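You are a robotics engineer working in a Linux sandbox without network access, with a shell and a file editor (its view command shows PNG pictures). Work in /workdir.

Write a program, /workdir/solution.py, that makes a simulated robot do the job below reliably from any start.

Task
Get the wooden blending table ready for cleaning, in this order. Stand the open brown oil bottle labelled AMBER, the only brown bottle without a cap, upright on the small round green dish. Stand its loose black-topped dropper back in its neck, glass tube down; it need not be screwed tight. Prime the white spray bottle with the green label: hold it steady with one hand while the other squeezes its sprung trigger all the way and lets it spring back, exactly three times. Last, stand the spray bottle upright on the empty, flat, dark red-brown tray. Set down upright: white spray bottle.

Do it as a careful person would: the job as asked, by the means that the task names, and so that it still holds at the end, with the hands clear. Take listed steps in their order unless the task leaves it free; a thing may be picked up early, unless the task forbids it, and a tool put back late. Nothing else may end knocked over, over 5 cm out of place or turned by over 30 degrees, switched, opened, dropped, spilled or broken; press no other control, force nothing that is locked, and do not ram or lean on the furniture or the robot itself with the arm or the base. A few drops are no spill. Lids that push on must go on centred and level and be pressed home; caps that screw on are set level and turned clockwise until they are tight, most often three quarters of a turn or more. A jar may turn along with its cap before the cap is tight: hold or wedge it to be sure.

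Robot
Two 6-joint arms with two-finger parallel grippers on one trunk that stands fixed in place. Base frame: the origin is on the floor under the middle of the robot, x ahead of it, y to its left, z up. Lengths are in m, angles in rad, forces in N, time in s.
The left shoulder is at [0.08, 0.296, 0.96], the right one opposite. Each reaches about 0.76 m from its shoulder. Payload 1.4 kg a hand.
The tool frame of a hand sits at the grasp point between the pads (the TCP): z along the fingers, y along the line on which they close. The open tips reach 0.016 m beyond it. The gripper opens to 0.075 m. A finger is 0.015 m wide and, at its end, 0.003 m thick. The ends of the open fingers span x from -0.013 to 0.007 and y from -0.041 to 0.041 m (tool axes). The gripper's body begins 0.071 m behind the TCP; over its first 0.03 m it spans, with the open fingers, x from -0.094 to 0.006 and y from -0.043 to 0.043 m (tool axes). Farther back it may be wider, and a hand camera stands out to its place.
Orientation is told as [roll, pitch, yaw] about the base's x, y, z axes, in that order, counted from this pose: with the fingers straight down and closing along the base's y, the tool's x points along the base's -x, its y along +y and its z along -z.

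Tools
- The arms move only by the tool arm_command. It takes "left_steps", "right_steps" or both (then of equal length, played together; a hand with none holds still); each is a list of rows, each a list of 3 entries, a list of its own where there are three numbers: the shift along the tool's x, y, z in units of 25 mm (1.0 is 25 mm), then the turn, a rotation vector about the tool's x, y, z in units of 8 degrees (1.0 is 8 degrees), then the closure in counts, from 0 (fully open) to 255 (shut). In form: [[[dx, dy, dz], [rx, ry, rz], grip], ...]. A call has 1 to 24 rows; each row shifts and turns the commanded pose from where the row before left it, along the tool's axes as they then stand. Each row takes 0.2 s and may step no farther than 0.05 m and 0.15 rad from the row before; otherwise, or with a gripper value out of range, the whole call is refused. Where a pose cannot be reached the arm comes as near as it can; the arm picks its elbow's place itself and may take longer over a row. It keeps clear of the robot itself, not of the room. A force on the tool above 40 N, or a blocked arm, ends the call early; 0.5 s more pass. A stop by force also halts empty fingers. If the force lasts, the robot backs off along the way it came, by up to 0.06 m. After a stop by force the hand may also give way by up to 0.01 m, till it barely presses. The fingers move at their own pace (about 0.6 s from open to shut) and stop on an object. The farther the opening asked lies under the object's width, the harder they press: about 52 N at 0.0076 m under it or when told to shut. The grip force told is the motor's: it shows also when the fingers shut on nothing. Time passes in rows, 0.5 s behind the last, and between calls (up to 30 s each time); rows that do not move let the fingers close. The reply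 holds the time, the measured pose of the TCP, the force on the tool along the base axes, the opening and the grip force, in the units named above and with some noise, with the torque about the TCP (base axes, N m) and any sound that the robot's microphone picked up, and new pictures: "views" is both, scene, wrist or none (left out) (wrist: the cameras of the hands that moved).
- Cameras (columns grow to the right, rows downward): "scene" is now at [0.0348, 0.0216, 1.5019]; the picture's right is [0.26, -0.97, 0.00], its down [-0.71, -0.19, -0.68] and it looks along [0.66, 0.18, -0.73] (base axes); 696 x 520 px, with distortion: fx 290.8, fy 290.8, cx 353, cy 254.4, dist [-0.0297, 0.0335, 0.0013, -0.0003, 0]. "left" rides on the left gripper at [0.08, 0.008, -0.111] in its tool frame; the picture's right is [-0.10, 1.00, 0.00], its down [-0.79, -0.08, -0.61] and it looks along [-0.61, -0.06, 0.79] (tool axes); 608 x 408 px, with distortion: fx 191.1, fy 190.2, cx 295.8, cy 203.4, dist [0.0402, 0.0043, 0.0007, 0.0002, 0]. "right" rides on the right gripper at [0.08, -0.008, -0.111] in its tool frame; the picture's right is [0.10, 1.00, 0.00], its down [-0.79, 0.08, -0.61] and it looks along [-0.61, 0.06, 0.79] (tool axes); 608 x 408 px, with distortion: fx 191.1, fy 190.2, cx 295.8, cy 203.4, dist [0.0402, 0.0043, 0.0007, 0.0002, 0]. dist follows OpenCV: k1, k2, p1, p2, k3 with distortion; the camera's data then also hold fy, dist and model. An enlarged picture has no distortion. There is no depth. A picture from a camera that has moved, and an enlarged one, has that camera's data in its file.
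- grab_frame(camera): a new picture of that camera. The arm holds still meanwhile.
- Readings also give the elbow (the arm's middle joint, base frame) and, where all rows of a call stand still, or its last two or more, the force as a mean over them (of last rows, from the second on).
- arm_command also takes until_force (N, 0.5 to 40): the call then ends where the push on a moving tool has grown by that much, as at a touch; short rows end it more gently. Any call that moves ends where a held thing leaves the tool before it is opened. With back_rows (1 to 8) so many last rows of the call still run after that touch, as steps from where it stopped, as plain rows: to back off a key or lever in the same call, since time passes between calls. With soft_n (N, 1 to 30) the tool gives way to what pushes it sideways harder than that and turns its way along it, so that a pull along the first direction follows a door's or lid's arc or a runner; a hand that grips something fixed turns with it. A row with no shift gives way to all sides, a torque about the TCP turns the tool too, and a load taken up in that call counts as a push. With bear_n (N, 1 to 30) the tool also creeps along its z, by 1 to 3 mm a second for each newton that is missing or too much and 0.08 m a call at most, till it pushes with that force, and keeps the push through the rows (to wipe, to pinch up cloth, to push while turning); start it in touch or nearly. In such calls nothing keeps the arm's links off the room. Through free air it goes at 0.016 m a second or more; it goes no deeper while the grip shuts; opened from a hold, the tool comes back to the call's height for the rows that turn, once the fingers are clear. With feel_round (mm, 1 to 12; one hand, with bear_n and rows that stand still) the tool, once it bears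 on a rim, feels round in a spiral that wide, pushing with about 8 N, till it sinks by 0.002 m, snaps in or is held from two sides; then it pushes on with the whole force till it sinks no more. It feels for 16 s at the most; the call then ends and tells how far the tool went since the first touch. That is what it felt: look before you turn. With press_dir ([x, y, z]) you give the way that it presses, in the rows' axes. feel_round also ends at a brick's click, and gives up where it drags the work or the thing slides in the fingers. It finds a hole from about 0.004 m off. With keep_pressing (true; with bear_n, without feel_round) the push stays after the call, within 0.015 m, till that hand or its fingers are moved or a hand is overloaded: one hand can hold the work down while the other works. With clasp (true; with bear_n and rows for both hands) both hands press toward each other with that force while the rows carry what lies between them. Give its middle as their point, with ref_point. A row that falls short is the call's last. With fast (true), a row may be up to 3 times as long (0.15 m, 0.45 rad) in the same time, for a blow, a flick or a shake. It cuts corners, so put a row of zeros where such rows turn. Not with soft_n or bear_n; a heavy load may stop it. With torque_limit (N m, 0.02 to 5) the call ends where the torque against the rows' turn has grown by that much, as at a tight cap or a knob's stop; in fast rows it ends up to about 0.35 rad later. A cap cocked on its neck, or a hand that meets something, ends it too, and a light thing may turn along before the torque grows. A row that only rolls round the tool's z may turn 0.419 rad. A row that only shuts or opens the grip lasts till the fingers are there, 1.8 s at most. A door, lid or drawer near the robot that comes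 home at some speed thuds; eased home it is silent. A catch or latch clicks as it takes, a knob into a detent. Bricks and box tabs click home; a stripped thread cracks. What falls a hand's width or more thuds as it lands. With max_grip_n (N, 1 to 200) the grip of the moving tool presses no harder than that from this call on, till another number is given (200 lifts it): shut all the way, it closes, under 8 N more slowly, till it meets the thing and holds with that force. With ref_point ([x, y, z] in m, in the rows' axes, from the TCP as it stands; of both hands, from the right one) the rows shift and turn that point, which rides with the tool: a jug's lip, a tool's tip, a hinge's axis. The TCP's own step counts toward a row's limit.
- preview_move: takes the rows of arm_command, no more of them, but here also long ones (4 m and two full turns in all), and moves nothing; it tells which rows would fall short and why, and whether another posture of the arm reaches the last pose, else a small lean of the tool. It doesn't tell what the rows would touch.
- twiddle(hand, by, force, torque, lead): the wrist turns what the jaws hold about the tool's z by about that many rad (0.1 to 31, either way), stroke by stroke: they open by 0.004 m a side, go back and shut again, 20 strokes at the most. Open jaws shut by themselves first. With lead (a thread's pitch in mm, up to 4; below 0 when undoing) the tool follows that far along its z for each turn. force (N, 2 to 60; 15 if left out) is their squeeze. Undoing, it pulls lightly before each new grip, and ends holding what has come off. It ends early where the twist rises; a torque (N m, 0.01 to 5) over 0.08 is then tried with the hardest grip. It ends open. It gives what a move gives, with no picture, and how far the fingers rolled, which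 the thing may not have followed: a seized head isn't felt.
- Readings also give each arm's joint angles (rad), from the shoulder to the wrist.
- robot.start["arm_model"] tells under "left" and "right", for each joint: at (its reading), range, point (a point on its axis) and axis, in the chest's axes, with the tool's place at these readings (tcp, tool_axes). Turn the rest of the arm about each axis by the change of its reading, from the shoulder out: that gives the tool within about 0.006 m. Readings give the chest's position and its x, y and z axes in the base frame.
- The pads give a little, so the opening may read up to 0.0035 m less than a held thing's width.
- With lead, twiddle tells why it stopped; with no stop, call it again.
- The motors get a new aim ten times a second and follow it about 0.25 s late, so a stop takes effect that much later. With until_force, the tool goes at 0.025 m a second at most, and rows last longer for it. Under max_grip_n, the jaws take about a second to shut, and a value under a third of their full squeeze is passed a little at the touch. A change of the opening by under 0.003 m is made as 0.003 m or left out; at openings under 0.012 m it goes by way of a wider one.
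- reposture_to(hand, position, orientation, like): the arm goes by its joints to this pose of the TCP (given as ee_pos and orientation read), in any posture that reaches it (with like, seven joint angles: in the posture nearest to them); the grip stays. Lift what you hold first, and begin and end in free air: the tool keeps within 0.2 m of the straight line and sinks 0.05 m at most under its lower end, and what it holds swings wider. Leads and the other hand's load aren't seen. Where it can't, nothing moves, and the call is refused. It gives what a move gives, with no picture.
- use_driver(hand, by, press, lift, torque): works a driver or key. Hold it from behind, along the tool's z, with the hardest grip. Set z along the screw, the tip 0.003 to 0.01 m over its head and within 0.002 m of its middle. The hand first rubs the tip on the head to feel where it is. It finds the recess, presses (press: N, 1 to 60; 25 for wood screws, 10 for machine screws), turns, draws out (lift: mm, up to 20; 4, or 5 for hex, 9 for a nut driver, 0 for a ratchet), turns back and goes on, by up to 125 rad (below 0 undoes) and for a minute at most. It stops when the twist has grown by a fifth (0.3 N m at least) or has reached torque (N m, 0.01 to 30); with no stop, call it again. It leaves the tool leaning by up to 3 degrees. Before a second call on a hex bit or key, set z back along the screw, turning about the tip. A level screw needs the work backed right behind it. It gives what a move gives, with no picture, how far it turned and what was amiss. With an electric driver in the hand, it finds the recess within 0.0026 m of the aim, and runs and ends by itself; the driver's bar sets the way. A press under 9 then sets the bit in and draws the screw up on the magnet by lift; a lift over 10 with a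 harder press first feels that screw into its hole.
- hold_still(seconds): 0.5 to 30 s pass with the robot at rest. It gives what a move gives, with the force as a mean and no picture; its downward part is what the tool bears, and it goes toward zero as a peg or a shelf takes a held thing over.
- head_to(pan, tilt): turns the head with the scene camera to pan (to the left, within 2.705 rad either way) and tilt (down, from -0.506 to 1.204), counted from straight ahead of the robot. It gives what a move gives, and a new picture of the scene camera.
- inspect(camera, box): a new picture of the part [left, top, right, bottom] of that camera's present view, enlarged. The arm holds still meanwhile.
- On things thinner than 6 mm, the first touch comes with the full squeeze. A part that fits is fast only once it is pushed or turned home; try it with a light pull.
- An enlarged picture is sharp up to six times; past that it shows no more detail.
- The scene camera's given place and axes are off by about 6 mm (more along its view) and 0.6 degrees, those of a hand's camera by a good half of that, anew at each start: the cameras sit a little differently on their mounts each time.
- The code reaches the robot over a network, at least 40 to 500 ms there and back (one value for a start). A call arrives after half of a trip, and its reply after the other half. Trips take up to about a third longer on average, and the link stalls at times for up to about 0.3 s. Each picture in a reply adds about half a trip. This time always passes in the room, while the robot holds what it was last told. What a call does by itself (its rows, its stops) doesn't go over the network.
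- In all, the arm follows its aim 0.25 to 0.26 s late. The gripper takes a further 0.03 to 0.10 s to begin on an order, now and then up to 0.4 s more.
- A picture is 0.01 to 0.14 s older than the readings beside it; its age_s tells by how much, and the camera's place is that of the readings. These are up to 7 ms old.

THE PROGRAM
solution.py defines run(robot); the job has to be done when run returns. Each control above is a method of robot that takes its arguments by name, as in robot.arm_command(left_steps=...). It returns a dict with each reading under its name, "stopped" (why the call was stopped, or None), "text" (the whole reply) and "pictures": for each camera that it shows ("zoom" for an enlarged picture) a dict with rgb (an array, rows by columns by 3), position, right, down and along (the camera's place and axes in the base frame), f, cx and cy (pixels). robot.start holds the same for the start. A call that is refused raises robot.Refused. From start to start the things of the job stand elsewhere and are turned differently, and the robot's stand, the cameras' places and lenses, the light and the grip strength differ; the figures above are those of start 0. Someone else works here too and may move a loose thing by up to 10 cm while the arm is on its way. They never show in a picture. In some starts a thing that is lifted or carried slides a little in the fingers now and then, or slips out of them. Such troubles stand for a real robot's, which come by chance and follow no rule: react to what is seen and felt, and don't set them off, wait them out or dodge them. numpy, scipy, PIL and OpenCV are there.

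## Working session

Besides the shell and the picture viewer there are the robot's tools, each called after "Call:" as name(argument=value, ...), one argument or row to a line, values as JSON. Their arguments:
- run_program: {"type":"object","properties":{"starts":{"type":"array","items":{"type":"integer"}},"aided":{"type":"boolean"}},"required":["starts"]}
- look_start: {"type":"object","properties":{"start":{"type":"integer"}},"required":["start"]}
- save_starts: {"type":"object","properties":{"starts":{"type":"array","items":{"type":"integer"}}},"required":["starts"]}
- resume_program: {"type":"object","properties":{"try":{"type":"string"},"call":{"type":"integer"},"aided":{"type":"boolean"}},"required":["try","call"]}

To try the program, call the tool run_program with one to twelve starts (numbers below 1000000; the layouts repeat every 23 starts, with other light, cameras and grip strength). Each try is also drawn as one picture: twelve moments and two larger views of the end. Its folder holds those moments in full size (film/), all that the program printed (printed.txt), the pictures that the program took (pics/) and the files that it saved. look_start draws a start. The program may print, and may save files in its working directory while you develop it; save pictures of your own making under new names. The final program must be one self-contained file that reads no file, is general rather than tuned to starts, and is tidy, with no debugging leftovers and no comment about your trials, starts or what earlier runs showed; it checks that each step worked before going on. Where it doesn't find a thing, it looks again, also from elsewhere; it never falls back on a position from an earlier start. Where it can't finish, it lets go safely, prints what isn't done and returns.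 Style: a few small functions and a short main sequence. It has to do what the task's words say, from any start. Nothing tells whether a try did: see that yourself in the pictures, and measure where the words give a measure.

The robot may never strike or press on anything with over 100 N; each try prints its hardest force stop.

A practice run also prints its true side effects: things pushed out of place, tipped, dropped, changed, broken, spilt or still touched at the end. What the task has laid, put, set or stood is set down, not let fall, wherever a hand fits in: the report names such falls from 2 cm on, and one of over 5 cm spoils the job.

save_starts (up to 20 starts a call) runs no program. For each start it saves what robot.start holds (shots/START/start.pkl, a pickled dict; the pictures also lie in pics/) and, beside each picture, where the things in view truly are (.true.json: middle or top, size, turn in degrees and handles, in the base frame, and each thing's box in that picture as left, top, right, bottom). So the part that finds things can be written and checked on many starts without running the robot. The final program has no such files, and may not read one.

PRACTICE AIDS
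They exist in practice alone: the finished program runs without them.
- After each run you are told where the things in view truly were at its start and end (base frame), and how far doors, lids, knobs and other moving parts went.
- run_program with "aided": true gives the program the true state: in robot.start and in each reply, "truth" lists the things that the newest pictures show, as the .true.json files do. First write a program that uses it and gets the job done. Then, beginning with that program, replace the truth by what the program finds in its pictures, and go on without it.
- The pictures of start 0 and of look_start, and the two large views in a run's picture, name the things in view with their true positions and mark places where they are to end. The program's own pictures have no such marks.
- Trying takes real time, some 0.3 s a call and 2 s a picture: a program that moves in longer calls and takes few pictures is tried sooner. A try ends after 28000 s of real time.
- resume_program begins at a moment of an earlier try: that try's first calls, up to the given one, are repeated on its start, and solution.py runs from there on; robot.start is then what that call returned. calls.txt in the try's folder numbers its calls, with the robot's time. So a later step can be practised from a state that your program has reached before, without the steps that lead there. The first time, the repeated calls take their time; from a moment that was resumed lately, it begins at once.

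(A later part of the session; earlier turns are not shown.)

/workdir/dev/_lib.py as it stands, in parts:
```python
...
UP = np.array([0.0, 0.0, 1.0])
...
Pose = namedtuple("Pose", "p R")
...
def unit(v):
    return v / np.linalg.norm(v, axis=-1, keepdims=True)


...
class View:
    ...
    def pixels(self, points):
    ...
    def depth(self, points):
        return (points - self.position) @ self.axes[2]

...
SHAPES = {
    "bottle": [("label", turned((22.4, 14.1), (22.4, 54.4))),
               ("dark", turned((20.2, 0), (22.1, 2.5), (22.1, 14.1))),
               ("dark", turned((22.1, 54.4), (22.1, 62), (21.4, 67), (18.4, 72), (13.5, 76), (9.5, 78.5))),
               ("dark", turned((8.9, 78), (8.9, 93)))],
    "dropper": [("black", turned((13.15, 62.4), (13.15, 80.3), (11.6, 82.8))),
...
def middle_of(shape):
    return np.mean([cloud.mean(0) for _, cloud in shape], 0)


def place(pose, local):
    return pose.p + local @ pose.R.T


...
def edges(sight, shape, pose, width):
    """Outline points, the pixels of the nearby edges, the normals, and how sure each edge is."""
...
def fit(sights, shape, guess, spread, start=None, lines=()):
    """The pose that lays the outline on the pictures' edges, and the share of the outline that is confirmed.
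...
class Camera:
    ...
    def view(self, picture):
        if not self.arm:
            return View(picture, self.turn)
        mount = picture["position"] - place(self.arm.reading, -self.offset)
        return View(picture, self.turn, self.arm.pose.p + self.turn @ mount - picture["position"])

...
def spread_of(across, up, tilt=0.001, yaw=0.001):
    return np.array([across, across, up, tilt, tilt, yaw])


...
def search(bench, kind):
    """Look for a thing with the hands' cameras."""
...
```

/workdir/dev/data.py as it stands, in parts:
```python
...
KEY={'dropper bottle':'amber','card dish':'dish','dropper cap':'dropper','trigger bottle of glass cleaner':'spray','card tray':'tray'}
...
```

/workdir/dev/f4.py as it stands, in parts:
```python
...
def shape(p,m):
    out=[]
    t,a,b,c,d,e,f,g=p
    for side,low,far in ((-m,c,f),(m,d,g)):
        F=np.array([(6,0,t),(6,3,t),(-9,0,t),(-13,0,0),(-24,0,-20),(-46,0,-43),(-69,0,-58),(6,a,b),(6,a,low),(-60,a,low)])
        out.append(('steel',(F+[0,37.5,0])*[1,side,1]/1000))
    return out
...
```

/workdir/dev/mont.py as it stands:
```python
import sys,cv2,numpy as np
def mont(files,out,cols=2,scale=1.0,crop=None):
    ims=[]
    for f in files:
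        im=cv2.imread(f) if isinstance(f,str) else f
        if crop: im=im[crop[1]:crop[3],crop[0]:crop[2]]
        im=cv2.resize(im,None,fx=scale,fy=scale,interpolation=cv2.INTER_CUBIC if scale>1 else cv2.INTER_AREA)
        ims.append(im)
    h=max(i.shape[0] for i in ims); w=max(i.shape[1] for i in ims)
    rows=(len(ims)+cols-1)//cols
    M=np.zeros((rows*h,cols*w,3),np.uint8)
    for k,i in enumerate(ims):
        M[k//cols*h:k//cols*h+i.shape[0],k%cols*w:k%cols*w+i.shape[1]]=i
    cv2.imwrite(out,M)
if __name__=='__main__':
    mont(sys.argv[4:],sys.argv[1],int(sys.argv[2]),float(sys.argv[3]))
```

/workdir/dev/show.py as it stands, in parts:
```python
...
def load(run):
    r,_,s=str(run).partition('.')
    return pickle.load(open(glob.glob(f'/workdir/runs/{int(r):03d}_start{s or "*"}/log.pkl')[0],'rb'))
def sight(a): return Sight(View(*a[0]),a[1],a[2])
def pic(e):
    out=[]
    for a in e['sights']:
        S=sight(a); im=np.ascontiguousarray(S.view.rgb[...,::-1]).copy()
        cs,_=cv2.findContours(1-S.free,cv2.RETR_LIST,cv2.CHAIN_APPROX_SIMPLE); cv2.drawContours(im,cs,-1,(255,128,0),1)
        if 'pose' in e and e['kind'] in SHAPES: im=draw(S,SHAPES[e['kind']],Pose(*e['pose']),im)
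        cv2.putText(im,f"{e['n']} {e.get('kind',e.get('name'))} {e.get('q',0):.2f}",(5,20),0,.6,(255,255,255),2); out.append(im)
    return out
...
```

```bash
cd /workdir; ls runs | tail -12; sed -n '/#18[0-9]/,/#36[0-9]/p' runs/025_start13/log.txt | cut -c1-170 | head -90
```

```text
024_start13
024_start16
024_start17
024_start22
024_start4
024_start8
025_start13
025_start17
025_start25
025_start26
025_start28
025_start30
#180 t168   fit dropper q0.77 -guess [-1.4  0.9  0.5] -true [10.7  6.4 -3. ] lean 0.3/1
#181 t168   tube px [1.7 3.5] sure 2.0
#181 t168   fit dropper q0.74 -guess [-2.4  0.7  0.6] -true [ 9.5  6.5 -3. ] lean 0.6/1
#181 t168 REL est [ -0.5   0.1 108.4] err [ 0.5 -0.9 -2.6]
#193 t179   locate bottle q0.53 -guess [ 1.1 -0.4 -0. ] -true [10.1  7.1 -0.4] lean 0.0/0
#194 t179   fit dropper q0.55 -guess [ 0.7  0.6 -0.9] -true [ 9.5  7.8 -1.9] lean 0.4/0
#194 t179 COLLAR False true [ 0.  0. 29.] 0 0
#209 t193   locate bottle q0.57 -guess [ 0.7 -0.2  0.5] -true [10.7  7.3  0.1] lean 0.0/0
#210 t193   fit dropper q0.52 -guess [ 0.6  0.9 -0.8] -true [10.2  7.9 -1.8] lean 0.6/0
#210 t193 COLLAR False true [ 0.  0. 29.] 0 0
#223 t205   locate bottle q0.54 -guess [-1.  -0.2 -0.7] -true [ 8.   7.2 -1.1] lean 0.0/0
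#224 t205   fit dropper q0.53 -guess [ 0.8  0.8 -0.8] -true [ 9.5  7.8 -1.7] lean 0.6/0
#224 t205 COLLAR False true [ 0.  0. 29.] 0 0
#236 t216   locate bottle q0.55 -guess [0.1 0.1 0.1] -true [ 9.1  7.6 -0.4] lean 0.0/0
#237 t216   fit dropper q0.53 -guess [ 0.8  0.9 -0.8] -true [ 9.5  7.9 -1.7] lean 0.6/0
#237 t216 COLLAR False true [ 0.  0. 29.] 0 0
#248 t226   locate bottle q0.56 -guess [ 0.9 -0.3  0.2] -true [ 9.9  7.1 -0.2] lean 0.0/0
#249 t226   fit dropper q0.55 -guess [ 0.9  0.6 -0.9] -true [ 9.6  7.7 -1.8] lean 0.6/0
#249 t226 COLLAR False true [ 0.  0. 29.] 0 0
#261 t237   locate bottle q0.57 -guess [-0.4  0.3 -0.7] -true [ 8.6  7.7 -1.1] lean 0.0/0
#262 t237   fit dropper q0.53 -guess [ 1.   0.9 -0.8] -true [ 9.7  7.8 -1.7] lean 0.7/0
#262 t237 COLLAR False true [ 0.  0. 29.] 0 0
#276 t250   locate bottle q0.55 -guess [-0.2  0.2  0.3] -true [ 8.8  7.6 -0.1] lean 0.0/0
#277 t250   fit dropper q0.57 -guess [ 0.9  0.9 -0.7] -true [ 9.7  7.9 -1.7] lean 0.6/0
#277 t250 COLLAR False true [ 0.  0. 29.] 0 0
#288 t260   locate bottle q0.53 -guess [ 1.1 -0.1  0.5] -true [10.1  7.4  0.1] lean 0.0/0
#289 t260   fit dropper q0.53 -guess [ 1.1  0.9 -0.9] -true [ 9.6  7.9 -1.8] lean 0.7/0
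#289 t260 COLLAR False true [ 0.  0. 29.] 0 0
#305 t279   locate spray q0.61 -guess [-3.6  1.6  0.3] -true [ 3.2 -2.8  0.8] lean 0.1/0 yaw -148/-150
#306 t279   locate dropper q0.64 -guess [-3.4 -0.2  0. ] -true [ 5.6  7.3 -0.9] lean 0.0/0
#307 t279   locate bottle q0.33 -guess [-4.9 -1.1  0. ] -true [ 4.1  6.4 -0.4] lean 0.0/0
#308 t279   locate bottle q0.37 -guess [-0.5 -3.2  0. ] -true [ 6.5  6.8 -4.5] lean 0.0/0
#309 t279   locate bottle q0.40 -guess [-1.  -0.5  0. ] -true [ 11.  110.5  -0.5] lean 0.0/0
#310 t279   locate bottle q0.55 -guess [-12.2  -6.4   0. ] -true [ 123.9 -167.4   -0.5] lean 0.0/0
#311 t279   locate bottle q0.08 -guess [-5.4 -8.9 -0. ] -true [ -30.4 -310.9   -4.5] lean 0.0/0
#312 t279   locate bottle q0.26 -guess [33.5  8.8  0. ] -true [ 156.5 -381.2   -4.5] lean 0.0/0
#313 t279   locate bottle q0.37 -guess [-2.4 -0.6  0. ] -true [ 6.7  6.9 -4.5] lean 0.0/0
#314 t279   locate dish q0.54 -guess [-4.1  0.4  0. ] -true [1.  2.9 0.1] lean 0.0/0
#315 t279   locate tray q0.63 -guess [-5.3  1.8  0.1] -true [ 0.9 -3.   0.4] lean 0.1/0 yaw 112/-68
#315 t279 SURVEY unseen ['bottle'] gone ['bottle'] edge 0.28 clutter 17
#318 t285   locate bottle q0.25 -guess [-7.8 -2.  -0. ] -true [251.2  20.   -4.5] lean 0.0/0
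#319 t285   locate bottle q0.48 -guess [-10.1  -8.2   0. ] -true [264.9 -86.2  -4.5] lean 0.0/0
#320 t285   locate bottle q0.44 -guess [-61.9   3.8   0. ] -true [265.1 -86.2  -4.5] lean 0.0/0
#321 t285   locate bottle q0.44 -guess [-8.4  6.5  0. ] -true [250.6 -23.5  -4.5] lean 0.0/0
#322 t285   locate bottle q0.23 -guess [-63.7 -13.9  -0. ] -true [251.3  20.1  -4.5] lean 0.0/0
#326 t291   locate bottle q0.59 -guess [25.7  6.8  0.1] -true [20.7  8.8 -4.4] lean 0.0/0
#327 t291   locate bottle q0.49 -guess [-5.5 -8.8  0. ] -true [ 134.5 -165.8   -0.5] lean 0.0/0
#328 t291   locate bottle q0.45 -guess [ 8.  38.8  0. ] -true [18.   8.8 -0.5] lean 0.0/0
#329 t291   locate bottle q0.45 -guess [-8. -1.  0.] -true [18.  61.  -0.5] lean 0.0/0
#330 t291   locate bottle q0.26 -guess [-3.2  4.6 -0. ] -true [120.8 -60.4  -0.5] lean 0.0/0
#335 t300   locate bottle q0.40 -guess [-14.1 -11.6   0. ] -true [ 113.9 -180.6   -0.5] lean 0.0/0
#336 t300   locate bottle q0.40 -guess [-46.2 -43.5  -0. ] -true [ 113.8 -180.5   -0.5] lean 0.0/0
#337 t300   locate bottle q0.28 -guess [ -8.8 -14.6   0. ] -true [-30.8  83.4  -0.5] lean 0.0/0
#338 t300   locate bottle q0.24 -guess [-60.1 -54.5  -0. ] -true [-22.1  79.5  -0.5] lean 0.0/0
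#343 t308   locate bottle q0.27 -guess [ -4.3 -10.1   0. ] -true [ 103.7 -123.1   -0.5] lean 0.0/0
#344 t308   locate bottle q0.25 -guess [ 1.1 -6.1 -0. ] -true [99.1 19.9 -0.5] lean 0.0/0
#345 t308   locate bottle q0.08 -guess [54.4 22.   0. ] -true [272.4 -28.   -0.5] lean 0.0/0
#346 t308   locate bottle q0.28 -guess [-61.4 -56.2  -0. ] -true [ 102.6 -121.2   -0.5] lean 0.0/0
#347 t310 SETBACK the bottle is not to be seen
#349 t312   locate spray q0.61 -guess [ 2.4 -2.1  0.3] -true [ 5.7 -5.   1.1] lean 0.2/0 yaw -149/-150
#350 t312   locate dropper q0.61 -guess [ 3.8 -1.6  0. ] -true [ 9.4  5.7 -0.8] lean 0.0/0
#351 t312   locate bottle q0.25 -guess [16.6 14.9  0. ] -true [11.6  8.9 -4.5] lean 0.0/0
#352 t312   locate bottle q0.51 -guess [-10.5  -4.6   0. ] -true [ 129.5 -169.6   -0.5] lean 0.0/0
#353 t312   locate bottle q0.09 -guess [-10.8  -8.   -0. ] -true [ -27.8 -310.    -4.5] lean 0.0/0
#354 t312   locate bottle q0.38 -guess [-0.4 -2.3  0. ] -true [ 9.6 59.7 -0.5] lean 0.0/0
#355 t312   locate bottle q0.25 -guess [33.8  5.9  0. ] -true [ 160.8 -384.1   -4.5] lean 0.0/0
#356 t312   locate dish q0.55 -guess [ 3.7 -1.8  0. ] -true [4.7 1.2 0.2] lean 0.0/0
#357 t312   locate tray q0.54 -guess [ 4.2 -3.   0.1] -true [ 5.1 -6.   0.5] lean 0.1/0 yaw 112/-68
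#357 t312 SURVEY unseen ['bottle'] gone ['bottle'] edge 0.285 clutter 17
#360 t317   locate bottle q0.26 -guess [-2.8  0.3 -0. ] -true [252.2  18.3  -4.5] lean 0.0/0
```

```bash
cd /workdir; cat dev/sh2.py dev/big.py dev/show.py dev/data.py | head -120
```

```text
"""sh2.py RUN.START:call ... overlays across runs"""
from show import *
ims=[]
for a in sys.argv[1:]:
    r,ns=a.split(':'); L=load(r)
    for n in ns.split(','):
        es=[e for e in L if e['n']==int(n) and 'sights' in e]
        if es: ims+=pic(es[-1])
mont(ims,'/workdir/view/a.png',2 if len(ims)<5 else 3,.85 if len(ims)<5 else .62)
from show import *
ims=[]
for a in sys.argv[1:]:
    r,ns=a.split(':'); L=load(r)
    for n in ns.split(','):
        ims+=pic([e for e in L if e['n']==int(n) and 'sights' in e][-1])
mont(ims,'/workdir/view/a.png',2,1.15)
"""show.py run call [call...] : overlays of logged fits"""
from data import *
def load(run):
    r,_,s=str(run).partition('.')
    return pickle.load(open(glob.glob(f'/workdir/runs/{int(r):03d}_start{s or "*"}/log.pkl')[0],'rb'))
def sight(a): return Sight(View(*a[0]),a[1],a[2])
def pic(e):
    out=[]
    for a in e['sights']:
        S=sight(a); im=np.ascontiguousarray(S.view.rgb[...,::-1]).copy()
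        cs,_=cv2.findContours(1-S.free,cv2.RETR_LIST,cv2.CHAIN_APPROX_SIMPLE); cv2.drawContours(im,cs,-1,(255,128,0),1)
        if 'pose' in e and e['kind'] in SHAPES: im=draw(S,SHAPES[e['kind']],Pose(*e['pose']),im)
        cv2.putText(im,f"{e['n']} {e.get('kind',e.get('name'))} {e.get('q',0):.2f}",(5,20),0,.6,(255,255,255),2); out.append(im)
    return out
if __name__=='__main__':
    L=load(sys.argv[1]); ns=[int(v) for v in sys.argv[2:]]
    ims=[i for e in L if e['n'] in ns and 'sights' in e for i in pic(e)]
    mont(ims,'/workdir/view/a.png',2 if len(ims)<5 else 3,.85 if len(ims)<5 else .68)
import pickle,json,sys,glob,numpy as np
sys.path.insert(0,'/workdir/dev')
np.set_printoptions(precision=3,suppress=True,linewidth=170)
from mont import mont
def lib():
    src=''.join(open(f).read() for f in sorted(glob.glob('/workdir/src/*.py')))
    open('/workdir/dev/_lib.py','w').write(src)
lib()
from _lib import *
DROP={3:(.52,.45),9:(.52,.4),13:(.47,.5)}
KEY={'dropper bottle':'amber','card dish':'dish','dropper cap':'dropper','trigger bottle of glass cleaner':'spray','card tray':'tray'}
def truth(things,s=None):
    T={}
    for t in things:
        k=KEY.get(t['name'])
        if k and k not in T and not (k=='dropper' and t['centre'][2]>1.0): T[k]=(np.array([*t['centre'][:2],TABLE]),(t['yaw']+180)*DEG)
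    if 'dropper' not in T and s is not None: T['dropper']=(np.array([*DROP[s%23],TABLE]),0)
    return T
def shot(s):
    d=pickle.load(open(f'/workdir/shots/{s}/start.pkl','rb'))
    return d,truth(json.load(open(f'/workdir/shots/{s}/pics/000_scene.true.json'))['things'],s)
def draw(sight,shape,pose,im=None,col=None):
    im=np.ascontiguousarray(sight.view.rgb[...,::-1]).copy() if im is None else im
    if col is None:
        local,hit,n,sure=edges(sight,shape,pose,2)
        for p,s in zip(sight.view.pixels(place(pose,local)),sure): cv2.circle(im,tuple(np.round(p).astype(int)),1,(0,255,0) if s>.5 else (0,0,255),-1)
    else:
        for _,_,px,_ in outline(sight.view,shape,pose):
            for p in px: cv2.circle(im,tuple(np.round(p).astype(int)),1,col,-1)
    return im
```

```bash
cd /workdir/dev; python sh2.py 25.13:194,193,307,308
```

```text
(no output)
```

View /workdir/view/a.png

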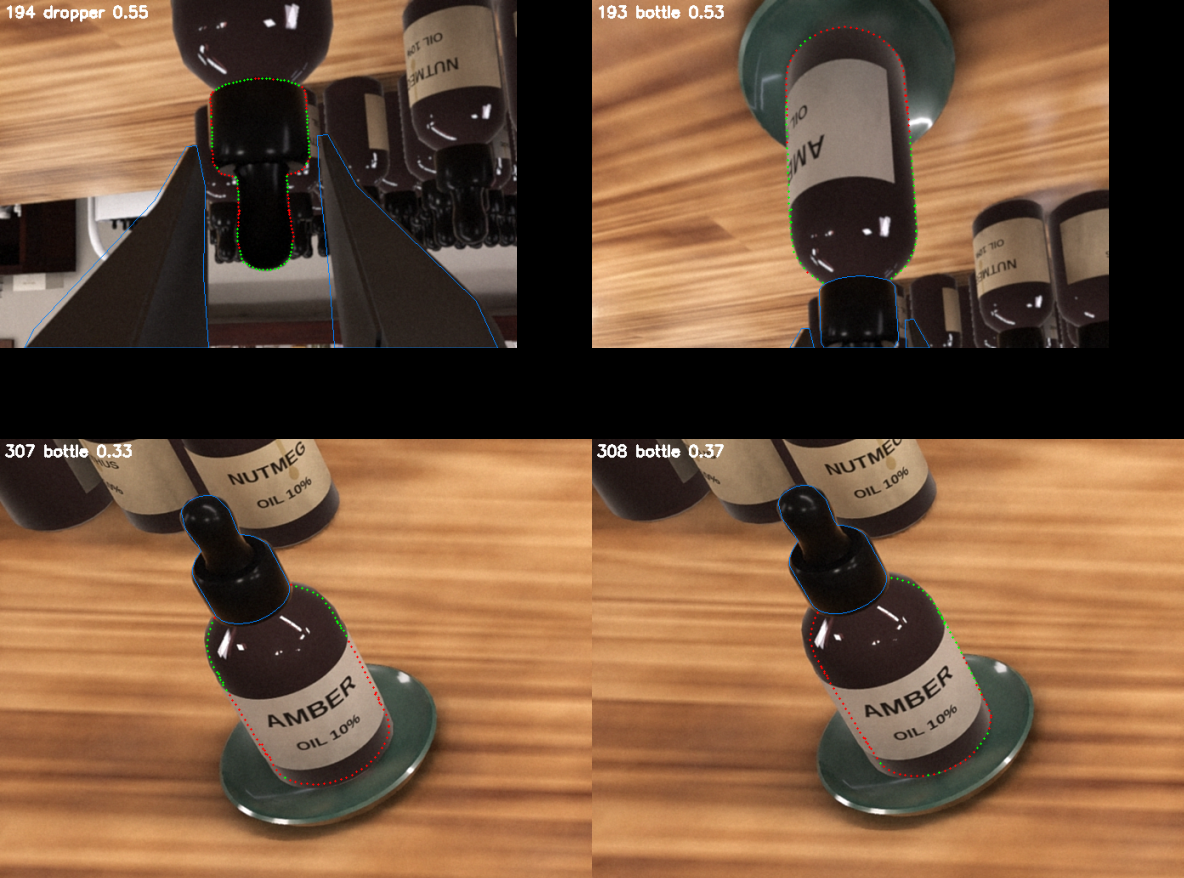

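```bash
cd /workdir/dev; cat > g1.py <<'E'
from show import *
L=load('25.13')
e=[e for e in L if e['n']==307 and 'sights' in e][-1]
S=sight(e['sights'][0])
im=pic(e)[0]
m=lambda k: cv2.cvtColor((255*S.maps[k]).astype(np.uint8),cv2.COLOR_GRAY2BGR)
crop=lambda a: a[130:480,200:550]
mont([crop(im),crop(m('label')),crop(m('dark')),crop(m('green'))],'/workdir/view/a.png',2,1.5)
print(S.view.focal,S.view.position,S.view.axes, e['sights'][0][1])
for p in [(370,330),(300,330),(440,380),(330,440),(470,330)]: print(p,S.maps['rgb'][p[1],p[0]])
E
python g1.py
```

```text
[2187.5 2187.5] [0.039 0.004 1.504] [[ 0.053 -0.999 -0.012]
 [-0.721 -0.03  -0.693]
 [ 0.691  0.045 -0.721]] [211.  149.   97.5]
(370, 330) [0.761 0.672 0.577]
(300, 330) [0.752 0.648 0.55 ]
(440, 380) [0.244 0.208 0.174]
(330, 440) [0.268 0.309 0.256]
(470, 330) [0.297 0.364 0.302]
```

View /workdir/view/a.png

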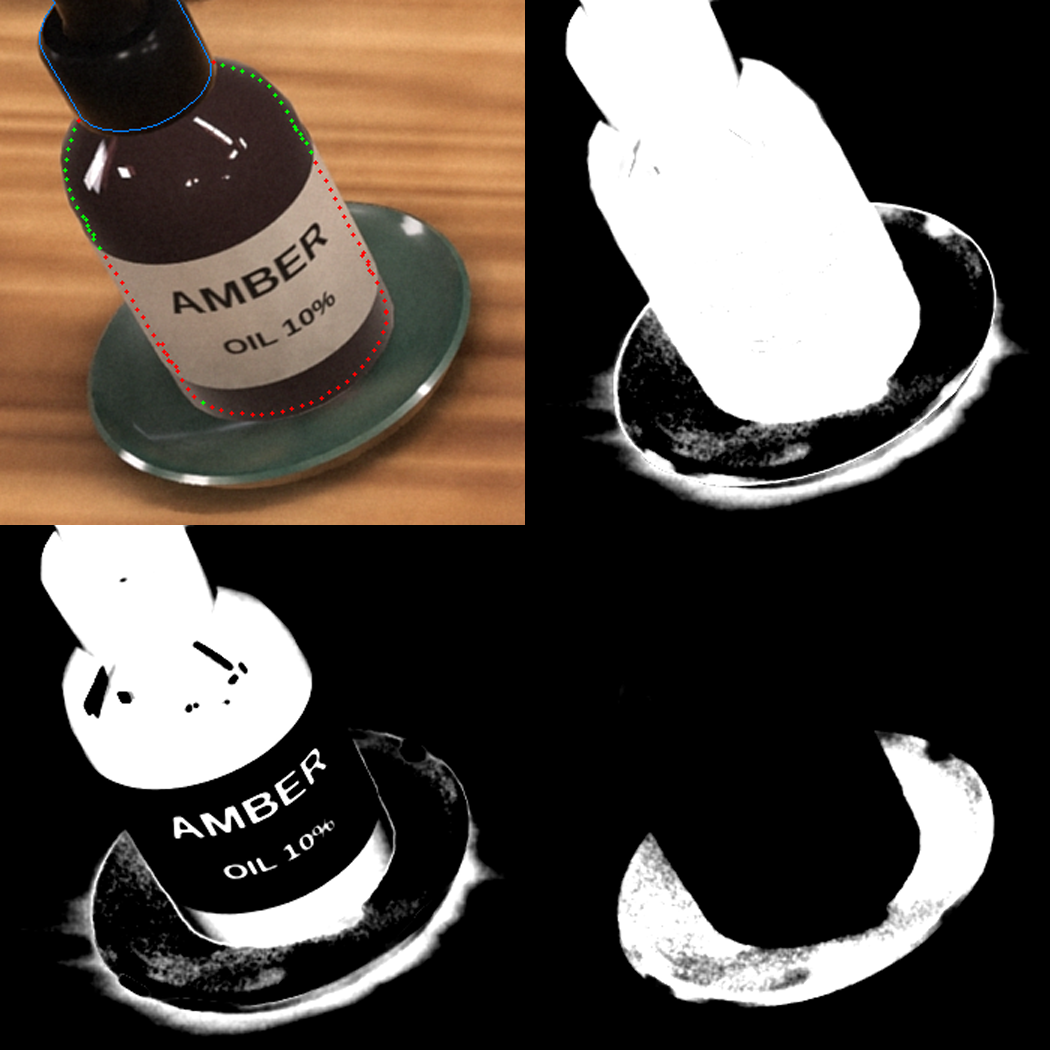

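```bash
cd /workdir/dev; cat > g2.py <<'E'
from data import *
for s in range(23):
    T=json.load(open(f'/workdir/shots/{s}/pics/000_scene.true.json'))['things']
    o={}
    for t in T:
        k=KEY.get(t['name'])
        if k and k not in o: o[k]=t['size']
    print(s,o)
E
python g2.py | cut -c1-220
```

```text
0 {'amber': [0.046, 0.046, 0.093], 'dish': [0.08, 0.076, 0.01], 'dropper': [0.028, 0.028, 0.11], 'spray': [0.111, 0.058, 0.27], 'tray': [0.15, 0.11, 0.012]}
1 {'amber': [0.046, 0.046, 0.093], 'dish': [0.08, 0.076, 0.01], 'dropper': [0.028, 0.028, 0.11], 'spray': [0.111, 0.058, 0.27], 'tray': [0.15, 0.11, 0.012]}
2 {'amber': [0.046, 0.046, 0.093], 'dish': [0.08, 0.076, 0.01], 'dropper': [0.028, 0.028, 0.11], 'spray': [0.111, 0.058, 0.27], 'tray': [0.15, 0.11, 0.012]}
3 {'amber': [0.046, 0.046, 0.093], 'dish': [0.08, 0.076, 0.01], 'spray': [0.111, 0.058, 0.27], 'tray': [0.15, 0.11, 0.012], 'dropper': [0.028, 0.028, 0.11]}
4 {'amber': [0.046, 0.046, 0.093], 'dish': [0.08, 0.076, 0.01], 'dropper': [0.028, 0.028, 0.11], 'spray': [0.111, 0.058, 0.27], 'tray': [0.15, 0.11, 0.012]}
5 {'amber': [0.046, 0.046, 0.093], 'dish': [0.08, 0.076, 0.01], 'dropper': [0.028, 0.028, 0.11], 'spray': [0.111, 0.058, 0.27], 'tray': [0.15, 0.11, 0.012]}
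6 {'amber': [0.046, 0.046, 0.093], 'dish': [0.08, 0.076, 0.01], 'dropper': [0.028, 0.028, 0.11], 'spray': [0.111, 0.058, 0.27], 'tray': [0.15, 0.11, 0.012]}
7 {'amber': [0.046, 0.046, 0.093], 'dish': [0.08, 0.076, 0.01], 'dropper': [0.028, 0.028, 0.11], 'spray': [0.111, 0.058, 0.27], 'tray': [0.15, 0.11, 0.012]}
8 {'amber': [0.046, 0.046, 0.093], 'dish': [0.08, 0.076, 0.01], 'dropper': [0.028, 0.028, 0.11], 'spray': [0.111, 0.058, 0.27], 'tray': [0.15, 0.11, 0.012]}
9 {'amber': [0.046, 0.046, 0.093], 'dish': [0.08, 0.076, 0.01], 'spray': [0.111, 0.058, 0.27], 'tray': [0.15, 0.11, 0.012], 'dropper': [0.028, 0.028, 0.11]}
10 {'amber': [0.046, 0.046, 0.093], 'dish': [0.08, 0.076, 0.01], 'dropper': [0.028, 0.028, 0.11], 'spray': [0.111, 0.058, 0.27], 'tray': [0.15, 0.11, 0.012]}
11 {'amber': [0.046, 0.046, 0.093], 'dish': [0.08, 0.076, 0.01], 'dropper': [0.028, 0.028, 0.11], 'spray': [0.111, 0.058, 0.27], 'tray': [0.15, 0.11, 0.012]}
12 {'amber': [0.046, 0.046, 0.093], 'dish': [0.08, 0.076, 0.01], 'dropper': [0.028, 0.028, 0.11], 'spray': [0.111, 0.058, 0.27], 'tray': [0.15, 0.11, 0.012]}
13 {'amber': [0.046, 0.046, 0.093], 'dish': [0.08, 0.076, 0.01], 'spray': [0.111, 0.058, 0.27], 'tray': [0.15, 0.11, 0.012], 'dropper': [0.028, 0.028, 0.11]}
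14 {'amber': [0.046, 0.046, 0.093], 'dish': [0.08, 0.076, 0.01], 'dropper': [0.028, 0.028, 0.11], 'spray': [0.111, 0.058, 0.27], 'tray': [0.15, 0.11, 0.012]}
15 {'amber': [0.046, 0.046, 0.093], 'dish': [0.08, 0.076, 0.01], 'dropper': [0.028, 0.028, 0.11], 'spray': [0.111, 0.058, 0.27], 'tray': [0.15, 0.11, 0.012]}
16 {'amber': [0.046, 0.046, 0.093], 'dish': [0.08, 0.076, 0.01], 'dropper': [0.028, 0.028, 0.11], 'spray': [0.111, 0.058, 0.27], 'tray': [0.15, 0.11, 0.012]}
17 {'amber': [0.046, 0.046, 0.093], 'dish': [0.08, 0.076, 0.01], 'dropper': [0.028, 0.028, 0.11], 'spray': [0.111, 0.058, 0.27], 'tray': [0.15, 0.11, 0.012]}
18 {'amber': [0.046, 0.046, 0.093], 'dish': [0.08, 0.076, 0.01], 'dropper': [0.028, 0.028, 0.11], 'spray': [0.111, 0.058, 0.27], 'tray': [0.15, 0.11, 0.012]}
19 {'amber': [0.046, 0.046, 0.093], 'dish': [0.08, 0.076, 0.01], 'dropper': [0.028, 0.028, 0.11], 'spray': [0.111, 0.058, 0.27], 'tray': [0.15, 0.11, 0.012]}
20 {'amber': [0.046, 0.046, 0.093], 'dish': [0.08, 0.076, 0.01], 'dropper': [0.028, 0.028, 0.11], 'spray': [0.111, 0.058, 0.27], 'tray': [0.15, 0.11, 0.012]}
21 {'amber': [0.046, 0.046, 0.093], 'dish': [0.08, 0.076, 0.01], 'dropper': [0.028, 0.028, 0.11], 'spray': [0.111, 0.058, 0.27], 'tray': [0.15, 0.11, 0.012]}
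22 {'amber': [0.046, 0.046, 0.093], 'dish': [0.08, 0.076, 0.01], 'dropper': [0.028, 0.028, 0.11], 'spray': [0.111, 0.058, 0.27], 'tray': [0.15, 0.11, 0.012]}
```

```bash
cd /workdir/dev; cat > g3.py <<'E'
from show import *
import re
runs=[(int(m.group(1)),int(m.group(2))) for d in sorted(glob.glob('/workdir/runs/02[2-5]_*')) for m in [re.search(r'(\d+)_start(\d+)',d)]]
for r,s in runs:
    try: L=load(f'{r}.{s}')
    except Exception as x: continue
    out=[]
    for e in L:
        if e['what']=='locate' and e['kind']=='bottle' and e['sights'][0][0][0]['rgb'].shape[1]>650 and 'bottle' in e['truth']:
            p=Pose(*e['pose']); t=min(e['truth']['bottle'],key=lambda t:np.linalg.norm(np.array(t['centre'])-p.p))
            if np.linalg.norm(np.array(t['centre'])[:2]-p.p[:2])>.02: continue
            S=sight(e['sights'][0]); 
            local,hit,n,sure=edges(S,SHAPES['bottle'],p,5)
            d=((hit-S.view.pixels(place(p,local)))*n).sum(1)*S.view.depth(place(p,local))/S.view.focal[0]*1000
            k=(sure>.5)&(local[:,2]>.016)&(local[:,2]<.062)
            side=(np.cross(UP,unit(S.view.position-p.p))*(place(p,local)-p.p)).sum(1)>0
            if (k&side).sum()>3 and (k&~side).sum()>3: out.append(f"{(np.median(d[k&side])+np.median(d[k&~side]))/2:.2f}/q{e['q']:.2f}")
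    print(r,s,' '.join(out[:8]))
E
python g3.py
```

```text
22 10 -0.20/q0.85 0.43/q0.62 0.43/q0.61 0.51/q0.56 0.48/q0.56 0.41/q0.55
22 12 -0.02/q0.77 0.16/q0.67 0.15/q0.67 0.17/q0.63 0.17/q0.62 0.13/q0.60
22 13 0.18/q0.60 0.23/q0.57 0.25/q0.54 1.15/q0.41 1.18/q0.41 1.10/q0.37 1.05/q0.43 1.05/q0.45
22 14 -0.02/q0.73 0.45/q0.71 0.48/q0.71 0.22/q0.63 0.32/q0.59 0.26/q0.63 0.18/q0.62
22 4 0.06/q0.81 0.04/q0.75 0.11/q0.75 0.15/q0.66 0.23/q0.64 0.17/q0.66
22 8 0.13/q0.78 0.18/q0.79 0.15/q0.79 0.16/q0.79 0.17/q0.79 0.19/q0.79 0.17/q0.79 0.13/q0.79
23 15 0.45/q0.64 0.36/q0.69 0.79/q0.47 0.71/q0.48 0.79/q0.42 0.75/q0.44 0.70/q0.44
23 16 0.28/q0.74 0.34/q0.44 0.33/q0.45 0.24/q0.47 0.42/q0.44 0.39/q0.44 0.48/q0.45 0.48/q0.46
23 17 0.02/q0.85 -0.02/q0.85 -0.01/q0.69 -0.03/q0.65 0.09/q0.60 0.08/q0.62 0.07/q0.60 0.06/q0.61
23 18 -0.02/q0.63 0.08/q0.67 0.07/q0.68 0.14/q0.60 0.11/q0.63 0.15/q0.62 0.15/q0.63
23 19 0.22/q0.74 0.49/q0.60 0.44/q0.60 0.41/q0.58 0.42/q0.58 0.44/q0.58
23 20 -0.07/q0.80 0.17/q0.75 0.23/q0.76 0.26/q0.68 0.24/q0.69 0.20/q0.70
23 21 -0.23/q0.71 -0.22/q0.71 0.29/q0.68 0.29/q0.68 0.29/q0.62 0.32/q0.62 0.29/q0.63
23 22 -0.55/q0.75 0.18/q0.65 0.18/q0.66 0.13/q0.57 0.19/q0.57 0.25/q0.55 0.19/q0.55 0.18/q0.57
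24 13 0.26/q0.60 0.27/q0.61 0.25/q0.57 1.15/q0.38 1.16/q0.39 1.23/q0.36 1.24/q0.37 1.12/q0.38
24 16 0.27/q0.75 0.32/q0.52 0.36/q0.52 0.27/q0.49 0.24/q0.49 0.31/q0.48
24 17 0.05/q0.85 0.10/q0.87 0.04/q0.67 0.04/q0.65 -0.05/q0.67 -0.04/q0.65 -0.00/q0.67 -0.03/q0.63
24 22 -0.34/q0.76 0.27/q0.66 0.28/q0.66 -0.08/q0.58 -0.03/q0.58 -0.03/q0.57 -0.05/q0.58 -0.05/q0.58
24 4 0.09/q0.81 0.13/q0.73 0.14/q0.73 0.09/q0.64 0.11/q0.64 0.09/q0.65
24 8 0.15/q0.78 0.14/q0.78 0.17/q0.64 0.16/q0.64 0.08/q0.58 0.07/q0.59 0.08/q0.60 0.08/q0.57
25 13 0.28/q0.56 0.20/q0.56 1.16/q0.42 1.15/q0.41 1.13/q0.33
25 17 0.10/q0.85 0.12/q0.86 0.09/q0.67 0.07/q0.67 0.04/q0.63 0.04/q0.61 0.04/q0.60
25 25 -0.18/q0.75 -0.03/q0.65 -0.01/q0.65 0.01/q0.56 -0.04/q0.55 0.01/q0.56 -0.04/q0.56
25 26 -0.04/q0.88 -0.02/q0.82 -0.02/q0.82 -0.04/q0.72 -0.13/q0.72 -0.12/q0.73
25 28 -0.14/q0.76 0.23/q0.72 0.23/q0.71 0.25/q0.70 0.27/q0.69 0.27/q0.68 0.27/q0.69 0.21/q0.66
25 30 0.81/q0.81 0.69/q0.75 0.86/q0.60 0.86/q0.59 0.85/q0.65 0.85/q0.64 0.84/q0.64
```

```bash
cd /workdir/dev; cat > g4.py <<'E'
from show import *
import re
H=dict(bottle=.0465, dish=.005, dropper=.055, spray=.135, tray=.006)
for rs in sys.argv[1:]:
    L=load(rs); print(rs)
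    for kind in ('bottle','dish','dropper','tray','spray'):
        out=[]
        for e in L:
            if e['what']=='locate' and e['kind']==kind and e['sights'][0][0][0]['rgb'].shape[1]>650 and kind in e['truth']:
                p=Pose(*e['pose']); t=min(e['truth'][kind],key=lambda t:np.linalg.norm(np.array(t['centre'])-p.p))
                if np.linalg.norm(np.array(t['centre'])[:2]-p.p[:2])>.02: continue
                S=sight(e['sights'][0]); q=p
                for _ in range(3): q,ql=fit([S],SHAPES[kind],p,spread_of(.1,.1,.001,.1),q)
                c=middle_of(SHAPES[kind]); r0=np.linalg.norm(place(p,c)-S.view.position); r1=np.linalg.norm(place(q,c)-S.view.position)
                out.append(f"{e['n']}:({p.p[0]:.2f},{p.p[1]:.2f}){100*(r0/r1-1):+.1f}")
        print('  ',kind,' '.join(out[:6]))
E
python g4.py 25.13 25.30 25.25 23.15
```

```text
25.13
   bottle 8:(0.65,0.29)+2.7 79:(0.65,0.29)+2.8 134:(0.49,0.39)+4.3 160:(0.49,0.39)+4.4 307:(0.49,0.39)+4.4 308:(0.49,0.39)+4.8
   dish 9:(0.48,0.39)+3.8 80:(0.49,0.39)+3.5 110:(0.49,0.39)+2.9 135:(0.49,0.39)+2.9 314:(0.48,0.39)+2.5 356:(0.49,0.38)+2.6
   dropper 7:(0.48,0.51)+3.8 78:(0.48,0.51)+3.7 133:(0.48,0.51)+3.5 139:(0.48,0.51)+3.5 306:(0.49,0.39)+3.4 350:(0.49,0.39)+3.6
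   tray 10:(0.51,0.03)+2.3 81:(0.51,0.03)+2.5 136:(0.51,0.03)+2.5 315:(0.51,0.03)+1.9 357:(0.51,0.03)+2.3 430:(0.51,0.03)+2.9
   spray 4:(0.34,0.25)+2.6 6:(0.34,0.25)+2.5 14:(0.34,0.25)+0.7 30:(0.34,0.25)+1.2 46:(0.33,0.25)+0.1 49:(0.36,0.18)+1.4
25.30
   bottle 72:(0.67,0.19)+3.1 77:(0.67,0.19)+3.3 125:(0.54,0.30)+3.5 150:(0.54,0.30)+3.6 205:(0.53,0.30)+3.7 262:(0.53,0.30)+3.5
   dish 11:(0.53,0.30)+2.9 73:(0.53,0.30)+2.8 103:(0.53,0.30)+2.3 126:(0.53,0.30)+2.4 206:(0.53,0.30)+2.5 263:(0.53,0.30)+2.3
   dropper 5:(0.58,0.41)+3.2 71:(0.58,0.41)+3.2 124:(0.58,0.41)+3.2 130:(0.58,0.41)+3.1 204:(0.54,0.31)+4.2 261:(0.54,0.31)+4.2
   tray 12:(0.55,-0.18)+2.3 74:(0.55,-0.18)+5.1 127:(0.55,-0.18)+5.2 207:(0.55,-0.18)+4.7 264:(0.55,-0.18)+5.2 299:(0.55,-0.17)+2.1
   spray 4:(0.47,0.15)+2.7 15:(0.47,0.15)+2.7 28:(0.47,0.15)+2.7 45:(0.47,0.14)+2.4 48:(0.48,0.06)+3.5 51:(0.47,-0.03)+3.3
25.25
   bottle 6:(0.59,0.13)-0.7 11:(0.59,0.13)-0.9 62:(0.44,0.11)-0.7 103:(0.44,0.11)-0.6 139:(0.43,0.10)-0.4 201:(0.43,0.10)-0.5
   dish 7:(0.44,0.11)-0.6 41:(0.44,0.11)-0.8 63:(0.43,0.11)-0.7 140:(0.43,0.11)-0.7 202:(0.43,0.11)-1.0 264:(0.44,0.10)-0.8
   dropper 5:(0.56,0.30)-1.2 61:(0.56,0.29)-1.3 67:(0.56,0.29)-1.6 138:(0.43,0.10)-1.4 200:(0.43,0.10)-1.4 262:(0.43,0.10)-1.3
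   tray 8:(0.61,-0.10)+2.3 64:(0.61,-0.10)+2.0 141:(0.61,-0.10)+1.9 203:(0.61,-0.10)-1.8 265:(0.61,-0.11)-1.6 303:(0.61,-0.11)-0.9
   spray 4:(0.46,0.01)-2.8 60:(0.46,0.01)-3.0 137:(0.46,0.01)-2.9 145:(0.46,0.01)-4.0 158:(0.45,0.01)-3.5 171:(0.45,0.01)-5.3
23.15
   bottle 6:(0.62,0.17)+3.3 64:(0.61,0.17)+2.8 70:(0.61,0.17)+4.9 116:(0.44,0.14)+3.2 153:(0.44,0.14)+3.2 206:(0.44,0.14)+3.4
   dish 7:(0.43,0.14)+2.4 65:(0.43,0.14)+2.0 94:(0.43,0.14)+2.1 117:(0.43,0.14)+2.4 207:(0.43,0.14)+2.2 258:(0.43,0.14)+2.0
   dropper 5:(0.58,0.30)+2.6 63:(0.58,0.30)+2.5 115:(0.58,0.30)+3.0 121:(0.58,0.30)+3.2 205:(0.44,0.14)+3.8 256:(0.44,0.14)+3.8
   tray 8:(0.54,-0.22)+3.6 10:(0.54,-0.22)+3.6 66:(0.54,-0.22)+3.0 118:(0.54,-0.22)+3.7 208:(0.54,-0.22)+3.8 259:(0.54,-0.22)+3.4
   spray 4:(0.48,0.03)+1.6 16:(0.48,0.03)+1.5 24:(0.48,0.03)+1.0 40:(0.48,0.03)+0.5 43:(0.50,-0.03)+3.4 46:(0.52,-0.12)+2.1
```

```bash
cd /workdir; grep -n "spray" runs/025_start25/log.txt | sed -n '/PLAN spray -> tray/,$p' | cut -c1-150 | head -40; cat dev/h1.py | head -30
```

```text
128:#265 t334 PLAN spray -> tray right z0.187 p0 h64->17 [ 0.436 -0.083] [ 0.611 -0.106]
129:#268 t344   locate spray q0.66 -guess [ 0.2 -0.  -0.2] -true [-5.9 -1.1 -0.4] lean 0.1/0 yaw 139/137
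130:#270 t344   locate spray q0.48 -guess [0.2 4.8 0.8] -true [-5.8  3.8  0.5] lean 0.1/0 yaw 139/137
132:#274 t348   locate spray q0.47 -guess [-0.1 -0.  -0.2] -true [-6.1 -1.1 -0.5] lean 0.1/0 yaw 139/137
134:#279 t356   locate spray q0.56 -guess [ 2.8  1.1 -0.1] -true [-5.3 -0.9 -0.4] lean 0.1/1 yaw 135/136
135:#279 t356   fit spray q0.80 -guess [ 11.   -3.6 -12.8] -true [  6.1  -4.2 -13.1] lean 1.4/1 yaw 135/136
136:#279 t356   fit spray q0.80 -guess [ 11.   -3.6 -12.8] -true [  6.1  -4.2 -13.1] lean 1.4/1 yaw 135/136
137:#290 t368   locate spray q0.51 -guess [ 0.7  0.3 -0. ] -true [-6.4 -0.9  0.2] lean 1.0/3 yaw 132/136
138:#290 t368   fit spray q0.79 -guess [  8.2  -5.8 -13.6] -true [  7.3  -4.1 -13.7] lean 3.5/3 yaw 135/136
139:#290 t368   fit spray q0.79 -guess [  8.2  -5.8 -13.6] -true [  7.3  -4.1 -13.7] lean 3.5/3 yaw 135/136
140:#293 t371   locate spray q0.64 -guess [-0.1 -0.1 -0.1] -true [-7.9 -1.5 -1. ] lean 5.0/5 yaw 127/124
141:#293 t371   fit spray q0.83 -guess [ 12.2  -3.  -10.8] -true [  5.   -4.4 -11.7] lean 5.1/5 yaw 124/124
142:#293 t371   fit spray q0.83 -guess [ 12.2  -3.  -10.8] -true [  5.   -4.4 -11.7] lean 5.1/5 yaw 124/124
143:#296 t374   locate spray q0.65 -guess [ 3.5 -1.8 -0.1] -true [-8.1 -1.8 -1.2] lean 5.8/6 yaw 116/112
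144:#296 t374   fit spray q0.81 -guess [ 15.3  -3.6 -10.2] -true [  4.2  -4.1 -11.3] lean 5.7/6 yaw 112/112
145:#296 t374   fit spray q0.81 -guess [ 15.3  -3.6 -10.2] -true [  4.2  -4.1 -11.3] lean 5.7/6 yaw 112/112
146:#301 t380   locate spray q0.68 -guess [ 2.4 -1.1 -0.1] -true [-11.1  -1.8  -0.3] lean 5.0/5 yaw 105/100
147:#301 t380   fit spray q0.82 -guess [11.5 -2.8 -7.3] -true [-2.4 -3.6 -7.5] lean 4.9/5 yaw 100/100
148:#301 t380   fit spray q0.82 -guess [11.5 -2.8 -7.3] -true [-2.4 -3.6 -7.5] lean 4.9/5 yaw 100/100
150:#305 t383   locate spray q0.69 -guess [ 5.2 -2.9 -0.1] -true [-15.3  -2.7   3.1] lean 4.4/4 yaw 95/88
151:#305 t383   fit spray q0.79 -guess [ 5.  -1.5  1.3] -true [-19.4  -2.1   4.5] lean 4.5/4 yaw 91/88
152:#305 t383   fit spray q0.79 -guess [ 4.9 -1.5  1.4] -true [-19.5  -2.    4.6] lean 4.5/4 yaw 91/88
154:#309 t388   locate spray q0.53 -guess [ 4.1  2.  -0.2] -true [-29.9  -0.5  12.8] lean 0.6/3 yaw 96/89
155:#309 t388   fit spray q0.65 -guess [16.  -0.3 -8. ] -true [-19.4  -2.5   5. ] lean 0.2/3 yaw 91/89
156:#309 t388   fit spray q0.65 -guess [16.  -0.3 -8. ] -true [-19.4  -2.5   4.9] lean 0.2/3 yaw 91/89
158:#312 t390   locate spray q0.56 -guess [ 3.1 -0.2 -0.2] -true [-31.9   0.1  14.6] lean 1.1/4 yaw 97/90
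159:#312 t390   fit spray q0.68 -guess [ 18.2  -3.7 -12.3] -true [-15.   -2.9   2.4] lean 1.3/4 yaw 93/90
160:#312 t390   fit spray q0.69 -guess [ 18.5  -3.8 -12.6] -true [-14.6  -3.    2.1] lean 1.3/4 yaw 93/90
164:#318 t400   locate spray q0.60 -guess [18.2 -5.3  0.2] -true [-13.   -2.8   0.6] lean 2.6/0 yaw 91/89
165:#318 t400   fit spray q0.69 -guess [19.1 -5.  -2.3] -true [-9.2 -3.  -1.8] lean 1.4/0 yaw 93/89
166:#318 t400   fit spray q0.70 -guess [18.9 -5.  -2.1] -true [-9.4 -3.  -1.6] lean 1.4/0 yaw 93/89
168:#318 t400 SETBACK the spray bottle is not in the middle of the tray
170:#338 t423 SURVEY unseen [] gone ['spray'] edge 0.38 clutter 23
171:#340 t423   locate spray q0.59 -guess [-6.1  1.7 -0.2] -true [-32.7   0.9  11.3] lean 0.6/1 yaw 99/89
172:#340 t423   fit spray q0.73 -guess [ 12.1  -1.5 -10.3] -true [-17.3  -2.    1.1] lean 1.8/1 yaw 91/89
173:#340 t423   fit spray q0.73 -guess [ 12.1  -1.5 -10.2] -true [-17.4  -2.    1.1] lean 1.8/1 yaw 91/89
175:#344 t426   locate spray q0.61 -guess [ 2.   0.4 -0.1] -true [-32.2   0.4  10.9] lean 2.1/1 yaw 93/86
176:#344 t426   fit spray q0.74 -guess [15.7 -3.3 -8.2] -true [-18.7  -2.3   2.7] lean 2.4/1 yaw 89/86
177:#344 t426   fit spray q0.74 -guess [15.7 -3.3 -8.2] -true [-18.7  -2.3   2.7] lean 2.4/1 yaw 89/86
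179:#351 t434   locate spray q0.58 -guess [ 6.8 -0.  -0.1] -true [-26.8  -0.3  10. ] lean 0.4/2 yaw 94/87
from show import *
from multiprocessing import Pool
def one(run):
    out=[run]
    for e in load(run):
        if e.get('kind')=='spray' and 'sights' in e and e['sights'][0][0][0]['position'][2]>1.4 and e['q']>.4:
            held=e['what']=='fit'
            if not held and e['guess'][0][2]>TABLE+.001: continue
            if not held and e['n']>15: continue
            S=sight(e['sights'][0]); P=Pose(*e['pose']); t=e['truth']['spray'][0]
            pose,q=fit([S],SHAPES['spray'],P,spread_of(.03,.03,.03,.2))
            pose,q=fit([S],SHAPES['spray'],P,spread_of(.03,.03,.03,.2),pose)
            err=lambda p:((place(p,.135*UP)-t['centre'])*1000).round()
            out.append(f"  {e['n']} {'held' if held else 'stands'} was {err(P)} now {err(pose)} q {e['q']:.2f}->{q:.2f} lean {lean(pose)/DEG:.0f}/{t['tilt']} shown {shown(S,'spray',pose):.2f}")
    return '\n'.join(out)
with Pool(6) as p: print('\n'.join(p.map(one,sys.argv[1:])))
```

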